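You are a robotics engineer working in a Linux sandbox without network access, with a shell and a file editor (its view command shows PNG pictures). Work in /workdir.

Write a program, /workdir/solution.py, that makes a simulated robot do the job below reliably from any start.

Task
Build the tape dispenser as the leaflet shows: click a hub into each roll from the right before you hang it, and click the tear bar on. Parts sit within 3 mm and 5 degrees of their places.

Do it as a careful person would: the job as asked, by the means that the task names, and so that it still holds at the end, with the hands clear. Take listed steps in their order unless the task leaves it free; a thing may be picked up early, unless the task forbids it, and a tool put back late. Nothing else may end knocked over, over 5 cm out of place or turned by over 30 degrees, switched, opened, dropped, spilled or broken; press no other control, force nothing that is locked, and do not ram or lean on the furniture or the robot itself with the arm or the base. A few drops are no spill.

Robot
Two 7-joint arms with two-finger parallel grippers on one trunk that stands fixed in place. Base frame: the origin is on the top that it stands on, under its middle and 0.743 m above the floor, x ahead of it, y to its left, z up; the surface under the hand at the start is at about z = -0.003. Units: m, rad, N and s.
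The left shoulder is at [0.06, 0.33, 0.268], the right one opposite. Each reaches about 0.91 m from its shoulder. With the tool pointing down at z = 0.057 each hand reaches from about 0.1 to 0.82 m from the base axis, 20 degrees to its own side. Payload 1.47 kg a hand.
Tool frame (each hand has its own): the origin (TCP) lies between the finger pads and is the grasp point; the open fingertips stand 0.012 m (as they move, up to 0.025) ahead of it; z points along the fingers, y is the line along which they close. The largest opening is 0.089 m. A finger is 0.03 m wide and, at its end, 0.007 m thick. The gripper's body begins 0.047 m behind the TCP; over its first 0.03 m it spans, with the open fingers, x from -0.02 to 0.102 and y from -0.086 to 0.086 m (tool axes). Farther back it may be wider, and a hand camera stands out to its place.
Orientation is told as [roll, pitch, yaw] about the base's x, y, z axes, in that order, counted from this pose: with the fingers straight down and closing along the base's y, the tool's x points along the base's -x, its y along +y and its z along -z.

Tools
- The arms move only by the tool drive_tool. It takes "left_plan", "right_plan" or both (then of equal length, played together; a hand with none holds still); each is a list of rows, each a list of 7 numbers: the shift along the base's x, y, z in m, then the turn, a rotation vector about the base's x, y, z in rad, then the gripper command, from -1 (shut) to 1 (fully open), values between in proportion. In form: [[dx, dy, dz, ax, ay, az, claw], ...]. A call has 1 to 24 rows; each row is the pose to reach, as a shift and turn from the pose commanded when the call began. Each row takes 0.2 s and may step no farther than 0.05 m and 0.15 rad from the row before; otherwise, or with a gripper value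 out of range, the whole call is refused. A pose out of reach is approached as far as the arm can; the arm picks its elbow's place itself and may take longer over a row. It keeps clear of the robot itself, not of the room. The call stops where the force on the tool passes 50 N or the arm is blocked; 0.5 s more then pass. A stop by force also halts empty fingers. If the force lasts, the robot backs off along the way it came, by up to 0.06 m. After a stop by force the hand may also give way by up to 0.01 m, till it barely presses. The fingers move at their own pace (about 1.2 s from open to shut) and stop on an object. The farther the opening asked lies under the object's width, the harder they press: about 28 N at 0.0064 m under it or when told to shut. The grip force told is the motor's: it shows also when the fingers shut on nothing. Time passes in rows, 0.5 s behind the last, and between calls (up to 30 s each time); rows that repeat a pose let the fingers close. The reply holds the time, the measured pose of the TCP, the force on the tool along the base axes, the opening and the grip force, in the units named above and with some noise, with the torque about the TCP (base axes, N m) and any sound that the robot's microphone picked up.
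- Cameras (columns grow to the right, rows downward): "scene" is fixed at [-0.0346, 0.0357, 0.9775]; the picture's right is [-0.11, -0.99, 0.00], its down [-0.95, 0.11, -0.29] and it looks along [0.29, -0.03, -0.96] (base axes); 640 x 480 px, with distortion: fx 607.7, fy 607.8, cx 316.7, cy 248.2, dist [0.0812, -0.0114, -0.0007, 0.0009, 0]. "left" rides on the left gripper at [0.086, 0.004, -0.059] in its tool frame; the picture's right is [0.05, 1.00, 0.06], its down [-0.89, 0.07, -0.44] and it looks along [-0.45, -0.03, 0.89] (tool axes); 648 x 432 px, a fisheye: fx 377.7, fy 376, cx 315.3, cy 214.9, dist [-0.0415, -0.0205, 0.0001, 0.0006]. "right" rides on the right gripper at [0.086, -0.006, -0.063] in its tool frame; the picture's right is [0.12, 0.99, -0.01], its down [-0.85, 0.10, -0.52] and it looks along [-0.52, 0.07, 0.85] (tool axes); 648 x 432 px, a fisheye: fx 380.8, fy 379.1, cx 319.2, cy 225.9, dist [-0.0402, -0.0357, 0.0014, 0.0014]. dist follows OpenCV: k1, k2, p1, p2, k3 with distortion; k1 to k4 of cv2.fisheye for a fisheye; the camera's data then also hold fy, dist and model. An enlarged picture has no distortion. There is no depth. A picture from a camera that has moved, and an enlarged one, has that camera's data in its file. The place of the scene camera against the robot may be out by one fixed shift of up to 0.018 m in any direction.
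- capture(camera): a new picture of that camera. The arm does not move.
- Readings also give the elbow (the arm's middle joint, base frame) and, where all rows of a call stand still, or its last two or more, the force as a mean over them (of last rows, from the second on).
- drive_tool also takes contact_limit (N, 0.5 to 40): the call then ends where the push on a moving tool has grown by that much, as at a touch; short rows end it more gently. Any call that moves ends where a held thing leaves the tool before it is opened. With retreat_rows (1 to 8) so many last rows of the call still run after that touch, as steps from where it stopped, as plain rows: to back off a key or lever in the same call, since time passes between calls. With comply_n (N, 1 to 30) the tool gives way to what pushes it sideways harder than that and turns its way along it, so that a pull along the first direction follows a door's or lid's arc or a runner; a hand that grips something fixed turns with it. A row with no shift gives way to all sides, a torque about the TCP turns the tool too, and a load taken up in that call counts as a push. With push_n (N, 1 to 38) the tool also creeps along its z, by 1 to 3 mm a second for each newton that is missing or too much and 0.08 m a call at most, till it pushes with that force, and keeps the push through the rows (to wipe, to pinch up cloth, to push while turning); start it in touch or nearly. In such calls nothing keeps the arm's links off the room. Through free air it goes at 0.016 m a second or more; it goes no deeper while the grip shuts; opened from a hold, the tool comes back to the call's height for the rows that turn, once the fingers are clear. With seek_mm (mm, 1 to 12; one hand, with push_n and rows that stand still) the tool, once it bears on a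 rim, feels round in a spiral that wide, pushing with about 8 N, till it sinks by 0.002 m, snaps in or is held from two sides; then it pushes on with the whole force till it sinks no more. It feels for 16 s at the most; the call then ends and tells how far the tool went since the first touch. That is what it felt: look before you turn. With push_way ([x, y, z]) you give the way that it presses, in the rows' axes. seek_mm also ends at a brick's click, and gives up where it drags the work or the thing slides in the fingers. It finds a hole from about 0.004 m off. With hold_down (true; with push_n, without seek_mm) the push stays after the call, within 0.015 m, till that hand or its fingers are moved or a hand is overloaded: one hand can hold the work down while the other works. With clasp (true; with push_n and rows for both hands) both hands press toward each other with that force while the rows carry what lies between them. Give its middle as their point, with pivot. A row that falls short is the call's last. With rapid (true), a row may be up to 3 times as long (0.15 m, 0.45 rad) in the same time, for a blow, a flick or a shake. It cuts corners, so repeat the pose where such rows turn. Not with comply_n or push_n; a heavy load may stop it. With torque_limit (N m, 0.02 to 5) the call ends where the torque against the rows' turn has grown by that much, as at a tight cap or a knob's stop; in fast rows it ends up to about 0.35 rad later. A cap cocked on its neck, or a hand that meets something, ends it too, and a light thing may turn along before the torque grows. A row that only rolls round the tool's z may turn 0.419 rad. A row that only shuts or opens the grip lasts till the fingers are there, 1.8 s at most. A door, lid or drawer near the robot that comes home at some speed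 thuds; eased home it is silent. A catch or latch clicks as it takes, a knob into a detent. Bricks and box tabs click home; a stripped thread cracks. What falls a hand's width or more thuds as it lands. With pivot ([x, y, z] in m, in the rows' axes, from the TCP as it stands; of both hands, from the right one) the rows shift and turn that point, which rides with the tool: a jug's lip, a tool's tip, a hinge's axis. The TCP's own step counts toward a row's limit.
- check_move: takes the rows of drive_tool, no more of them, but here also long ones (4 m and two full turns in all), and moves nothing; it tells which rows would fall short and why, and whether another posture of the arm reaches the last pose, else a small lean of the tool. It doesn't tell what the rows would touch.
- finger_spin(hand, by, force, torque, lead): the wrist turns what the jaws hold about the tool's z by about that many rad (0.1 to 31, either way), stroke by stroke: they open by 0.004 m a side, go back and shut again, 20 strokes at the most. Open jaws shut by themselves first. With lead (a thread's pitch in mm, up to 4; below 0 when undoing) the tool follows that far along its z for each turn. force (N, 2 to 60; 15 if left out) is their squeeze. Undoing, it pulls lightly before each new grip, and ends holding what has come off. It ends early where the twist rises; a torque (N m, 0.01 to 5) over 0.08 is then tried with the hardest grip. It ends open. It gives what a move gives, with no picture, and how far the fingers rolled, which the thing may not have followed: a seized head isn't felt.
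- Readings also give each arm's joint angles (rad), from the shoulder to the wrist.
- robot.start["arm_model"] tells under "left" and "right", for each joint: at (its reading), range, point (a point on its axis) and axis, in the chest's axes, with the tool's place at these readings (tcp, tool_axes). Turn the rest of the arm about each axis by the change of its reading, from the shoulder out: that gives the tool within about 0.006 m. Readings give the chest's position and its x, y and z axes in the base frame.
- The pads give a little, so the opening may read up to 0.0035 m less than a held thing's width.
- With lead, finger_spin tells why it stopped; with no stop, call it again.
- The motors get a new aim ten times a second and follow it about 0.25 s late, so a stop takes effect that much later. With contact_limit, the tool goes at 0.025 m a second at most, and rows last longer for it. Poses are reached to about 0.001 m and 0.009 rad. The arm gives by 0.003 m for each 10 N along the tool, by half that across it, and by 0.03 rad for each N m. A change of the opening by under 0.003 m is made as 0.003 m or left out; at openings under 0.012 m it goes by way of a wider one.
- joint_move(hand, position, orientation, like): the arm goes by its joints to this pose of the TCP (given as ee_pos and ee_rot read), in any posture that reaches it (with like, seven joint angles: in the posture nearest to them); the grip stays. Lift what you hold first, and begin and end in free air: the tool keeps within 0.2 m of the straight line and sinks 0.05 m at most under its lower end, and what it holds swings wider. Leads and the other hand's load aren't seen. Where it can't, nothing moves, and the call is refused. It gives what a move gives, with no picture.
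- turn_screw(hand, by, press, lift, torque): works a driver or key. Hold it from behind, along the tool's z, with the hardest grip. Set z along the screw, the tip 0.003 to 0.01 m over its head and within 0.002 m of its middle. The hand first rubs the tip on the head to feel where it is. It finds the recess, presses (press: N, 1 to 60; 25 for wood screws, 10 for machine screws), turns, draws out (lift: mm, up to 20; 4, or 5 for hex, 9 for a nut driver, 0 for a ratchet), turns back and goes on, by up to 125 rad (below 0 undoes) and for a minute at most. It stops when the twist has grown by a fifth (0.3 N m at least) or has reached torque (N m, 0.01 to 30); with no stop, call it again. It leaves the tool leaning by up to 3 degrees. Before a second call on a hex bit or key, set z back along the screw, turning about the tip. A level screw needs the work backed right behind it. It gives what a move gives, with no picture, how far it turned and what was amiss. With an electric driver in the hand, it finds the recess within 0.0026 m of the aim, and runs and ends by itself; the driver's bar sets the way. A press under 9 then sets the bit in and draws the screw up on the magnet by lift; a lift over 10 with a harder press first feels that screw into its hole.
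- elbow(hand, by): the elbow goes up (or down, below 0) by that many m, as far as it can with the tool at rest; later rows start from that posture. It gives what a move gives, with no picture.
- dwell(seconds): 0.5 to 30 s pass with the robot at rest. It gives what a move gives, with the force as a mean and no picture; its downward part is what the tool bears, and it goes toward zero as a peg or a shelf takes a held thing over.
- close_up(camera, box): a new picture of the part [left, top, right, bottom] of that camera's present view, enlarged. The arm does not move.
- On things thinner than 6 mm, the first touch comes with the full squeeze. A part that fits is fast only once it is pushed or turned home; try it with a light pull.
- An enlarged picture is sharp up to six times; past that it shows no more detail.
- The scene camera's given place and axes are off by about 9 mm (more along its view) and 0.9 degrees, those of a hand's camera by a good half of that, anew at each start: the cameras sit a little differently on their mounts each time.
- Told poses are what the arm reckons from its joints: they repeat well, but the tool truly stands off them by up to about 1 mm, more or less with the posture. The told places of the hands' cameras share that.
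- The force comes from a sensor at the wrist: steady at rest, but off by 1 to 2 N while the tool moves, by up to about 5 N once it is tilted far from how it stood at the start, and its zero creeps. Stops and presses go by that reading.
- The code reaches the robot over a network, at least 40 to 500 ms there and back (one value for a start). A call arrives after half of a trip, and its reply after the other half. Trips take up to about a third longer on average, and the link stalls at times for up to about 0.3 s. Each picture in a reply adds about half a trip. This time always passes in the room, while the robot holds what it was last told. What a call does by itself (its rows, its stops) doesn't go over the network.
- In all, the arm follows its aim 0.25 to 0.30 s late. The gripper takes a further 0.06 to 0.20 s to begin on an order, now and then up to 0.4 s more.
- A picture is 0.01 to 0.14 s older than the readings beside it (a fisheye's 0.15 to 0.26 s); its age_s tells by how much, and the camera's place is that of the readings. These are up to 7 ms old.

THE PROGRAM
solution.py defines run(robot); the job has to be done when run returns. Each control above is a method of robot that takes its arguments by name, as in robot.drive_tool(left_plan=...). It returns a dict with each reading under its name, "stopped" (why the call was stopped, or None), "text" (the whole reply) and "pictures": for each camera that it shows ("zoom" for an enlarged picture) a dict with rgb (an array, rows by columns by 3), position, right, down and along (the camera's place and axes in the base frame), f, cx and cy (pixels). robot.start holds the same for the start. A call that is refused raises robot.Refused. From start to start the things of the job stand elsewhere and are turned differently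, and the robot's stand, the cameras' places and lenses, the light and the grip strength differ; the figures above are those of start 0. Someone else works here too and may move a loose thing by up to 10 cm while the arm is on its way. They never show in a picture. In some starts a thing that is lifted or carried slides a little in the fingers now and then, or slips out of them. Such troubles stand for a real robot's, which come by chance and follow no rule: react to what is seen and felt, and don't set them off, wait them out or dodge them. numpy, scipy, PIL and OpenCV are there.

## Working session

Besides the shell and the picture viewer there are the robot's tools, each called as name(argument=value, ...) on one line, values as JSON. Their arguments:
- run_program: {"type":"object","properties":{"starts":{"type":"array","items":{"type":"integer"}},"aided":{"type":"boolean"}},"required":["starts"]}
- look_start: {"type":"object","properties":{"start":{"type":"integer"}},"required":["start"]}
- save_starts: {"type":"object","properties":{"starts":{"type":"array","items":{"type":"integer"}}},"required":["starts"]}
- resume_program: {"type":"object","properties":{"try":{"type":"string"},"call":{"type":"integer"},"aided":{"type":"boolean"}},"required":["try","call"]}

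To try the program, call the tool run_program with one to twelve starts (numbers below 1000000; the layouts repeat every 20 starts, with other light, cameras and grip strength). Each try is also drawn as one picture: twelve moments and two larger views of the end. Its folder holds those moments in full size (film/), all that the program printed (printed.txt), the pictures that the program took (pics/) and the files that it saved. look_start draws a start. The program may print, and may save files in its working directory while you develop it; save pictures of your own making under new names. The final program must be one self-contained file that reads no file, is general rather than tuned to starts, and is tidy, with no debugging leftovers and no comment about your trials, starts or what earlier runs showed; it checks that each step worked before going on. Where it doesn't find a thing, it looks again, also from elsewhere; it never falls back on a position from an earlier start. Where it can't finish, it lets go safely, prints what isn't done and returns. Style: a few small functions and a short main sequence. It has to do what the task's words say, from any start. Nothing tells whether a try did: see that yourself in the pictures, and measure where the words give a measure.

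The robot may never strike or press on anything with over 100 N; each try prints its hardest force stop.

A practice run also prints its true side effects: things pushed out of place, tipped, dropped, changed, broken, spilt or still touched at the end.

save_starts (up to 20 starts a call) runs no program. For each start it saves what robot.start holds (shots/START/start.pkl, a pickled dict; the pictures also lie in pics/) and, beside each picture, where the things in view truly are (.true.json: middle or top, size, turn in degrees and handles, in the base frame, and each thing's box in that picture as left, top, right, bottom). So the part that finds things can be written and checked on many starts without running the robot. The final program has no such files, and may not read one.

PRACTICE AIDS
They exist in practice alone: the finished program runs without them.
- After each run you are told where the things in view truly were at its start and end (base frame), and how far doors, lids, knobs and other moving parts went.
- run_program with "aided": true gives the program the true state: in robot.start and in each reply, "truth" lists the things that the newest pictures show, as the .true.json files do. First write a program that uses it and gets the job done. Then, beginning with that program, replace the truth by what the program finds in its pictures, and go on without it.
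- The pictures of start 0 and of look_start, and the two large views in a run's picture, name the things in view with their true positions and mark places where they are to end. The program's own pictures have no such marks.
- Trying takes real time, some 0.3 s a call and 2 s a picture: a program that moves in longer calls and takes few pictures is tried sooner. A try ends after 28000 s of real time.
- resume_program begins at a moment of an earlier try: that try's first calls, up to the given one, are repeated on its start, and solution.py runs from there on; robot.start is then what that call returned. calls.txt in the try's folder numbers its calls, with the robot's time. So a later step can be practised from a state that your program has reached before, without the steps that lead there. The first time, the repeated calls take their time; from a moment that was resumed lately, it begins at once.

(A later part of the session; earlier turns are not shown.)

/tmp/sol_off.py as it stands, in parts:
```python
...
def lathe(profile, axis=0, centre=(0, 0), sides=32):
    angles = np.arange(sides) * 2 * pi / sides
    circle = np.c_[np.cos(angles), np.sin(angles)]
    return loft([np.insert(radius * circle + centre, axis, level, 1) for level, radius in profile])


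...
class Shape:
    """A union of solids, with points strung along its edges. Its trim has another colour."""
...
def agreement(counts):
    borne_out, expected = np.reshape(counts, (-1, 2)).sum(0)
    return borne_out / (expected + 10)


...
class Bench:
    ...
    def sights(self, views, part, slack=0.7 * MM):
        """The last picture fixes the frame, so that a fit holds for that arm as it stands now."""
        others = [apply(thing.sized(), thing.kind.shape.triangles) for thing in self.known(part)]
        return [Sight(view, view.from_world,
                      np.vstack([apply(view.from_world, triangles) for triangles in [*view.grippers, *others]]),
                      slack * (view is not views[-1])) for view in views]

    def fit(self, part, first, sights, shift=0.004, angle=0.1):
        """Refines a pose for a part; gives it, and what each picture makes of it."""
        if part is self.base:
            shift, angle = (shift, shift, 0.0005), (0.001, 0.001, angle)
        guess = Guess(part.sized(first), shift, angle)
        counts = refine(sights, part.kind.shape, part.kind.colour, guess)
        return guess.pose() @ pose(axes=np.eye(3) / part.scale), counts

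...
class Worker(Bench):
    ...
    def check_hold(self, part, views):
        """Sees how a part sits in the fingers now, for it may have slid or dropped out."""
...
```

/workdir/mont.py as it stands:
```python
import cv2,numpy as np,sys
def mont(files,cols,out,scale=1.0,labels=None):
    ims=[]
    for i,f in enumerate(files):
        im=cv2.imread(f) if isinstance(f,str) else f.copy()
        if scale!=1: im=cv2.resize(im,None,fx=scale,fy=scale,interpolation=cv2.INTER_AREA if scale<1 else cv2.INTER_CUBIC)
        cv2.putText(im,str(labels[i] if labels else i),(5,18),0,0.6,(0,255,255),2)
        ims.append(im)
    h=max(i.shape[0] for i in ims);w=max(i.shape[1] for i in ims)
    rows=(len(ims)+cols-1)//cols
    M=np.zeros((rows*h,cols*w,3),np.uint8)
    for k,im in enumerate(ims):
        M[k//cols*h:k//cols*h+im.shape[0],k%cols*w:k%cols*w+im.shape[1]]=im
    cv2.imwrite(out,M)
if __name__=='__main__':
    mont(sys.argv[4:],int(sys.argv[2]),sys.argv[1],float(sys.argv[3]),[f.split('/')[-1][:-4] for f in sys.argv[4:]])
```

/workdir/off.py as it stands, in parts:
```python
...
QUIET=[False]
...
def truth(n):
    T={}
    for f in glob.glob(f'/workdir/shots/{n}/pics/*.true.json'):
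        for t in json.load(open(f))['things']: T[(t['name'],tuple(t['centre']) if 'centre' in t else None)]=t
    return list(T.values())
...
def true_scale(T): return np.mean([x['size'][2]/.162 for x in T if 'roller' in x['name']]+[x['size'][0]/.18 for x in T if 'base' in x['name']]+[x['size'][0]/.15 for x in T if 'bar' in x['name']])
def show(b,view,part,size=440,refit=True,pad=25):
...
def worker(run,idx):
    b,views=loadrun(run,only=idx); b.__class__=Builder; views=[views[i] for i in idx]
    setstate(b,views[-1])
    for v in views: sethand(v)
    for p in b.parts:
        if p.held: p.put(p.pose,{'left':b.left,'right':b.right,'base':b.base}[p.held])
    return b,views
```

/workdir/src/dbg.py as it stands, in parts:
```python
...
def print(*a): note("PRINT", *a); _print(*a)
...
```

resume_program(try="015_start0", call=14)

```text
start 0: the program ran to its end; ended at 31 s after 6 calls; force stops 0; side effects: none; picture: runs/017_start0/film.png
truly, at the start (base frame, m): tape dispenser base middle [0.278, -0.043, 0.021], turned 19.0 degrees; side plate middle [0.371, 0.329, 0.04], turned 88.0 degrees; side plate middle [0.36, 0.26, 0.04], turned 96.0 degrees; side plate middle [0.367, 0.231, 0.04], turned 88.0 degrees; side plate middle [0.367, 0.167, 0.04], turned 88.0 degrees; guide roller middle [0.279, 0.259, 0.019], turned 178.0 degrees; silver reflective tape roll middle [0.356, -0.219, 0.042], turned 7.0 degrees; yellow reflective tape roll middle [0.243, -0.232, 0.042], turned 7.0 degrees; tear bar middle [0.231, 0.257, 0.017], turned 84.0 degrees; tape hub middle [0.368, -0.321, 0.029], turned -173.0 degrees; tape hub middle [0.255, -0.334, 0.029], turned 7.0 degrees; tape dispenser leaflet middle [0.561, -0.001, 0.13], turned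 -91.0 degrees; dispenser parts tray middle [0.304, 0.258, 0.01], turned -92.0 degrees; reflective tape tray middle [0.306, -0.279, 0.015], turned -83.0 degrees; small orange t-shirt middle [0.478, 0.537, 0.032], its own corners (two of the hem, then the upper outer ends) [[0.448, 0.53, 0.002], [0.474, 0.52, 0.002], [0.539, 0.45, 0.002], [0.469, 0.638, 0.002]], the middle of its top edge [0.522, 0.564, 0.003], 20% lying open; ironing tub middle [0.39, 0.543, 0.034], turned -93.0 degrees
truly, at the end (base frame, m): tape dispenser base middle [0.278, -0.043, 0.021], turned 19.0 degrees; side plate middle [0.371, 0.329, 0.04], turned 88.0 degrees; side plate middle [0.36, 0.26, 0.04], turned 96.0 degrees; side plate middle [0.367, 0.231, 0.04], turned 88.0 degrees; side plate middle [0.367, 0.167, 0.04], turned 88.0 degrees; guide roller middle [0.279, 0.259, 0.019], turned 178.0 degrees; silver reflective tape roll middle [0.356, -0.219, 0.042], turned 7.0 degrees; yellow reflective tape roll middle [0.243, -0.232, 0.042], turned 7.0 degrees; tear bar middle [0.231, 0.257, 0.017], turned 84.0 degrees; tape hub middle [0.368, -0.321, 0.029], turned -173.0 degrees; tape hub middle [0.255, -0.334, 0.029], turned 7.0 degrees; dispenser parts tray middle [0.304, 0.258, 0.01], turned -92.0 degrees; reflective tape tray middle [0.306, -0.279, 0.015], turned -83.0 degrees; small orange t-shirt middle [0.478, 0.537, 0.032], its own corners (two of the hem, then the upper outer ends) [[0.448, 0.53, 0.002], [0.474, 0.52, 0.002], [0.539, 0.45, 0.002], [0.469, 0.638, 0.002]], the middle of its top edge [0.522, 0.564, 0.003], 20% lying open; ironing tub middle [0.39, 0.543, 0.034], turned -93.0 degrees; small orange t-shirt middle [0.307, 0.559, 0.032], its own corners (two of the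 hem, then the upper outer ends) [[0.223, 0.548, 0.003], [0.292, 0.563, 0.002], [0.347, 0.453, 0.002], [0.253, 0.635, 0.002]], the middle of its top edge [0.382, 0.529, 0.006], 20% lying open
left [0.941, -0.857, -0.733, 2.379, -0.257, 1.36, -2.313] [-0.0269, 0.5091, 0.4888] [0.37, 0.2881, 0.2996]
25.0 [0.372, -0.621, -0.351, 2.386, 0.099, 1.326, -2.674] [-0.055, 0.3941, 0.535] [0.3699, 0.2882, 0.2997] ['left hand out of reach, approached as far as the arm can: row 1']
26.1 [0.194, -0.59, -0.215, 2.382, 0.185, 1.342, -2.759] [-0.056, 0.3641, 0.54] [0.37, 0.2883, 0.2999] ['left hand out of reach, approached as far as the arm can: row 1']
27.1 [0.194, -0.59, -0.216, 2.382, 0.183, 1.342, -2.759] [-0.056, 0.3641, 0.54] [0.37, 0.2883, 0.2999] ['left hand out of reach, approached as far as the arm can: row 1']
right [0.75, -0.817, -0.785, 2.316, -0.251, 1.429, -2.297] [-0.052, -0.4861, 0.4962] [0.3708, -0.371, 0.3003]
28.5 [0.182, -0.565, -0.405, 2.325, 0.079, 1.395, -2.644] [-0.0511, -0.3709, 0.5409] [0.3706, -0.3707, 0.3004] ['right hand out of reach, approached as far as the arm can: row 1']
29.6 [0.0, -0.531, -0.267, 2.321, 0.155, 1.405, -2.724] [-0.045, -0.344, 0.5461] [0.3706, -0.3709, 0.3005] ['right hand out of reach, approached as far as the arm can: row 1']
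30.5 [0.0, -0.532, -0.267, 2.321, 0.155, 1.407, -2.724] [-0.045, -0.344, 0.5461] [0.3705, -0.3709, 0.3006] ['right hand out of reach, approached as far as the arm can: row 1']
```

```bash
cd /workdir && cat > t7.py <<'E'
from off import *
QUIET[0]=True
cases=[]
for run,i,name in [('011_start7',9,'silver'),('011_start7',13,'silver'),('015_start0',15,'yellow'),('015_start0',19,'yellow'),('015_start5',15,'yellow'),('015_start5',19,'yellow')]:
    b,views=worker(run,[i]); roll=[p for p in b.parts if name in p.name][0]
    if (run,i)==('015_start0',19): b.check_hold(roll,views)
    cases.append((b,views[0],roll,true_scale(truth(int(run.split('start')[1])))))
def model(ch,w,core,bore,R=40):
    return Shape([lathe([(-w,core),(-w,R-ch),(ch-w,R),(w-ch,R),(w,R-ch),(w,core),(-w,core)],sides=40)],1.5,[lathe([(-w,bore),(-w,core-.3),(w,core-.3),(w,bore),(-w,bore)])])
best=None
for ch,w,core,bore in [(.01,12.5,18.4,16.5),(.6,12.5,18.4,16.5),(1,12.5,18.4,16.5),(1.5,12.5,18.4,16.5),(1,12.5,19,16.5),(1,12.5,18,16.5),(1,12.5,18.4,16.1),(1,12.5,18.4,16.9),(1,12.5,19,16.1),(.6,12.5,19,16.1),(.6,12.5,19,16.5)]:
    sh=model(ch,w,core,bore); out=[]; ims=[]
    for b,v,roll,sc in cases:
        roll.kind=replace(roll.kind,shape=sh); P,c=b.fit(roll,roll.pose,b.sights([v],roll)); out.append(agreement(c)); ims.append(show(b,v,roll,460))
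    print(ch,w,core,bore,np.array(out),np.mean(out).round(3))
    if best is None or np.mean(out)>best: best=np.mean(out); mont(ims,3,'v/a.png')
E
python3 t7.py
```

```text
0.01 12.5 18.4 16.5 [0.879 0.935 0.912 0.906 0.895 0.889] 0.903
0.6 12.5 18.4 16.5 [0.895 0.934 0.911 0.873 0.915 0.876] 0.901
1 12.5 18.4 16.5 [0.896 0.925 0.904 0.856 0.915 0.876] 0.895
1.5 12.5 18.4 16.5 [0.88  0.915 0.836 0.827 0.898 0.861] 0.869
1 12.5 19 16.5 [0.86  0.939 0.904 0.766 0.915 0.884] 0.878
1 12.5 18 16.5 [0.863 0.891 0.894 0.811 0.912 0.809] 0.864
1 12.5 18.4 16.1 [0.902 0.914 0.907 0.861 0.915 0.879] 0.896
1 12.5 18.4 16.9 [0.883 0.851 0.896 0.773 0.907 0.859] 0.861
1 12.5 19 16.1 [0.827 0.838 0.908 0.766 0.92  0.847] 0.851
0.6 12.5 19 16.1 [0.899 0.91  0.916 0.783 0.918 0.881] 0.884
0.6 12.5 19 16.5 [0.893 0.907 0.913 0.804 0.918 0.889] 0.887
```

View /workdir/v/a.png

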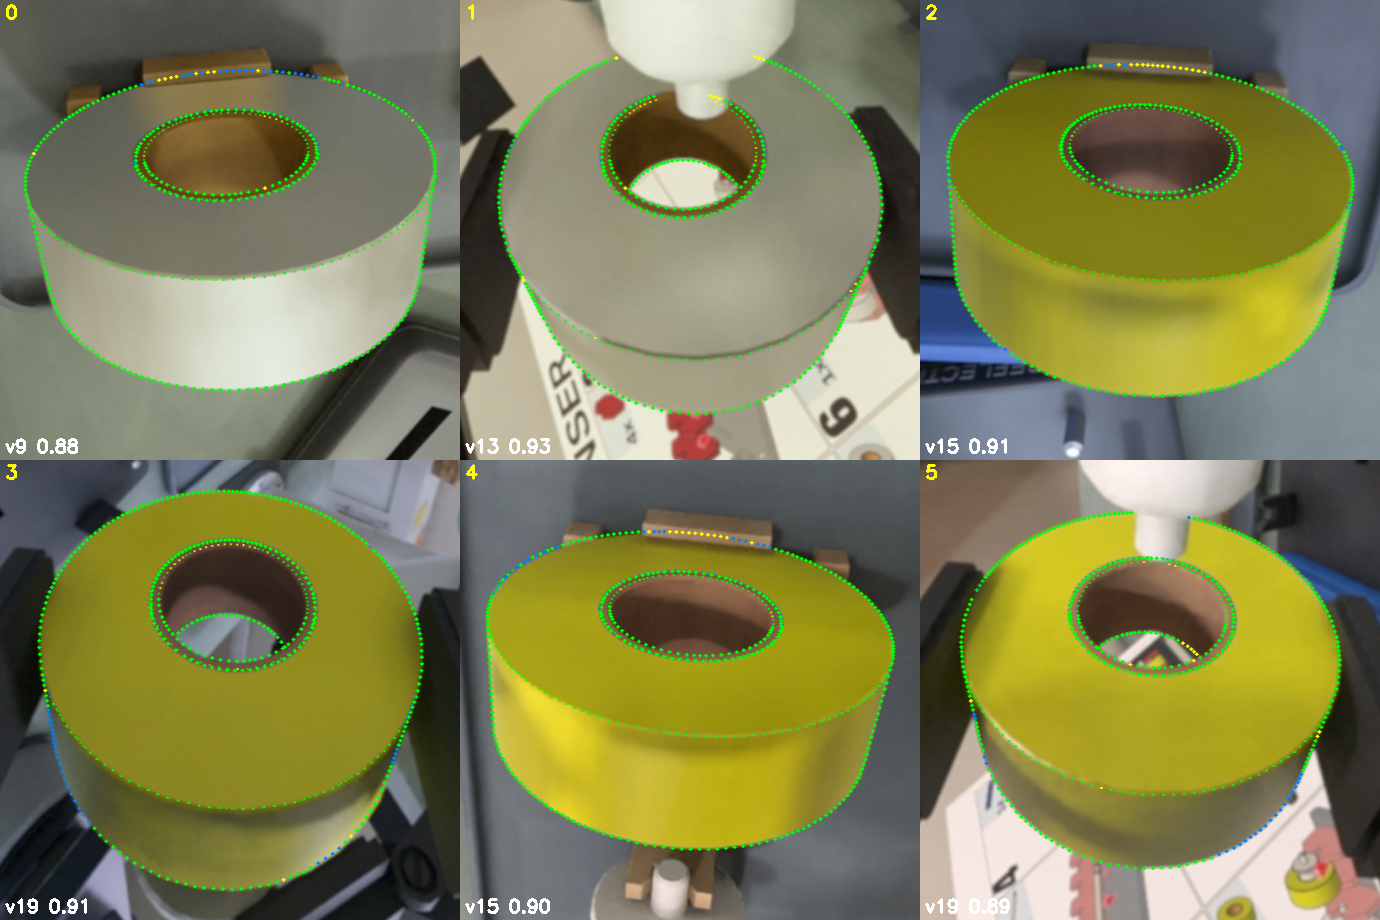

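```bash
cd /workdir && cat > solution.py <<'E'
def run(robot):
    def mv(d, n, a=0):
        r = robot.drive_tool(left_plan=[[d[0]*k/n, d[1]*k/n, d[2]*k/n, 0, 0, a*k/n, 1] for k in range(1, n+1)])
        extra = [l for l in r["text"].splitlines() if not l.startswith(("t:", "left_", "right_", "chest", "left joints", "right joints"))]
        print(r["left_ee_pos"], r["left_ee_rot"], r["stopped"], extra)
    mv((0,0,0.45), 12); mv((0,0,-0.1), 4); mv((0,0,-0.1), 4)
    mv((0,0,0), 12, -1.5); mv((0,0,0), 5, 0.5)
E
```

```text
(no output)
```

resume_program(try="015_start0", call=14)

```text
start 0: the program ran to its end; ended at 34 s after 5 calls; force stops 0; side effects: none; picture: runs/018_start0/film.png
truly, at the start (base frame, m): tape dispenser base middle [0.278, -0.043, 0.021], turned 19.0 degrees; side plate middle [0.371, 0.329, 0.04], turned 88.0 degrees; side plate middle [0.36, 0.26, 0.04], turned 96.0 degrees; side plate middle [0.367, 0.231, 0.04], turned 88.0 degrees; side plate middle [0.367, 0.167, 0.04], turned 88.0 degrees; guide roller middle [0.279, 0.259, 0.019], turned 178.0 degrees; silver reflective tape roll middle [0.356, -0.219, 0.042], turned 7.0 degrees; yellow reflective tape roll middle [0.243, -0.232, 0.042], turned 7.0 degrees; tear bar middle [0.231, 0.257, 0.017], turned 84.0 degrees; tape hub middle [0.368, -0.321, 0.029], turned -173.0 degrees; tape hub middle [0.255, -0.334, 0.029], turned 7.0 degrees; tape dispenser leaflet middle [0.561, -0.001, 0.13], turned -91.0 degrees; dispenser parts tray middle [0.304, 0.258, 0.01], turned -92.0 degrees; reflective tape tray middle [0.306, -0.279, 0.015], turned -83.0 degrees; small orange t-shirt middle [0.478, 0.537, 0.032], its own corners (two of the hem, then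 the upper outer ends) [[0.448, 0.53, 0.002], [0.474, 0.52, 0.002], [0.539, 0.45, 0.002], [0.469, 0.638, 0.002]], the middle of its top edge [0.522, 0.564, 0.003], 20% lying open; ironing tub middle [0.39, 0.543, 0.034], turned -93.0 degrees
truly, at the end (base frame, m): tape dispenser base middle [0.278, -0.043, 0.021], turned 19.0 degrees; side plate middle [0.371, 0.329, 0.04], turned 88.0 degrees; side plate middle [0.36, 0.26, 0.04], turned 96.0 degrees; side plate middle [0.367, 0.231, 0.04], turned 88.0 degrees; side plate middle [0.367, 0.167, 0.04], turned 88.0 degrees; guide roller middle [0.279, 0.259, 0.019], turned 178.0 degrees; silver reflective tape roll middle [0.356, -0.219, 0.042], turned 7.0 degrees; yellow reflective tape roll middle [0.243, -0.232, 0.042], turned 7.0 degrees; tear bar middle [0.231, 0.257, 0.017], turned 84.0 degrees; tape hub middle [0.368, -0.321, 0.029], turned -173.0 degrees; tape hub middle [0.255, -0.334, 0.029], turned 7.0 degrees; reflective tape tray middle [0.306, -0.279, 0.015], turned -83.0 degrees; dispenser parts tray middle [0.304, 0.258, 0.01], turned -92.0 degrees
[0.3698, 0.2889, 0.6296] [-0.279, 0.117, 0.394] None ['left hand out of reach, approached as far as the arm can: row 9 (row 9: the arm is stretched; short by 0.008 m and 0.0 rad)']
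[0.3697, 0.2879, 0.5292] [-0.279, 0.122, 0.393] None []
[0.3705, 0.2886, 0.429] [-0.279, 0.122, 0.393] None []
[0.3701, 0.2887, 0.4294] [-0.277, 0.115, -1.103] None []
[0.3706, 0.2887, 0.4295] [-0.272, 0.12, -0.604] None []
```

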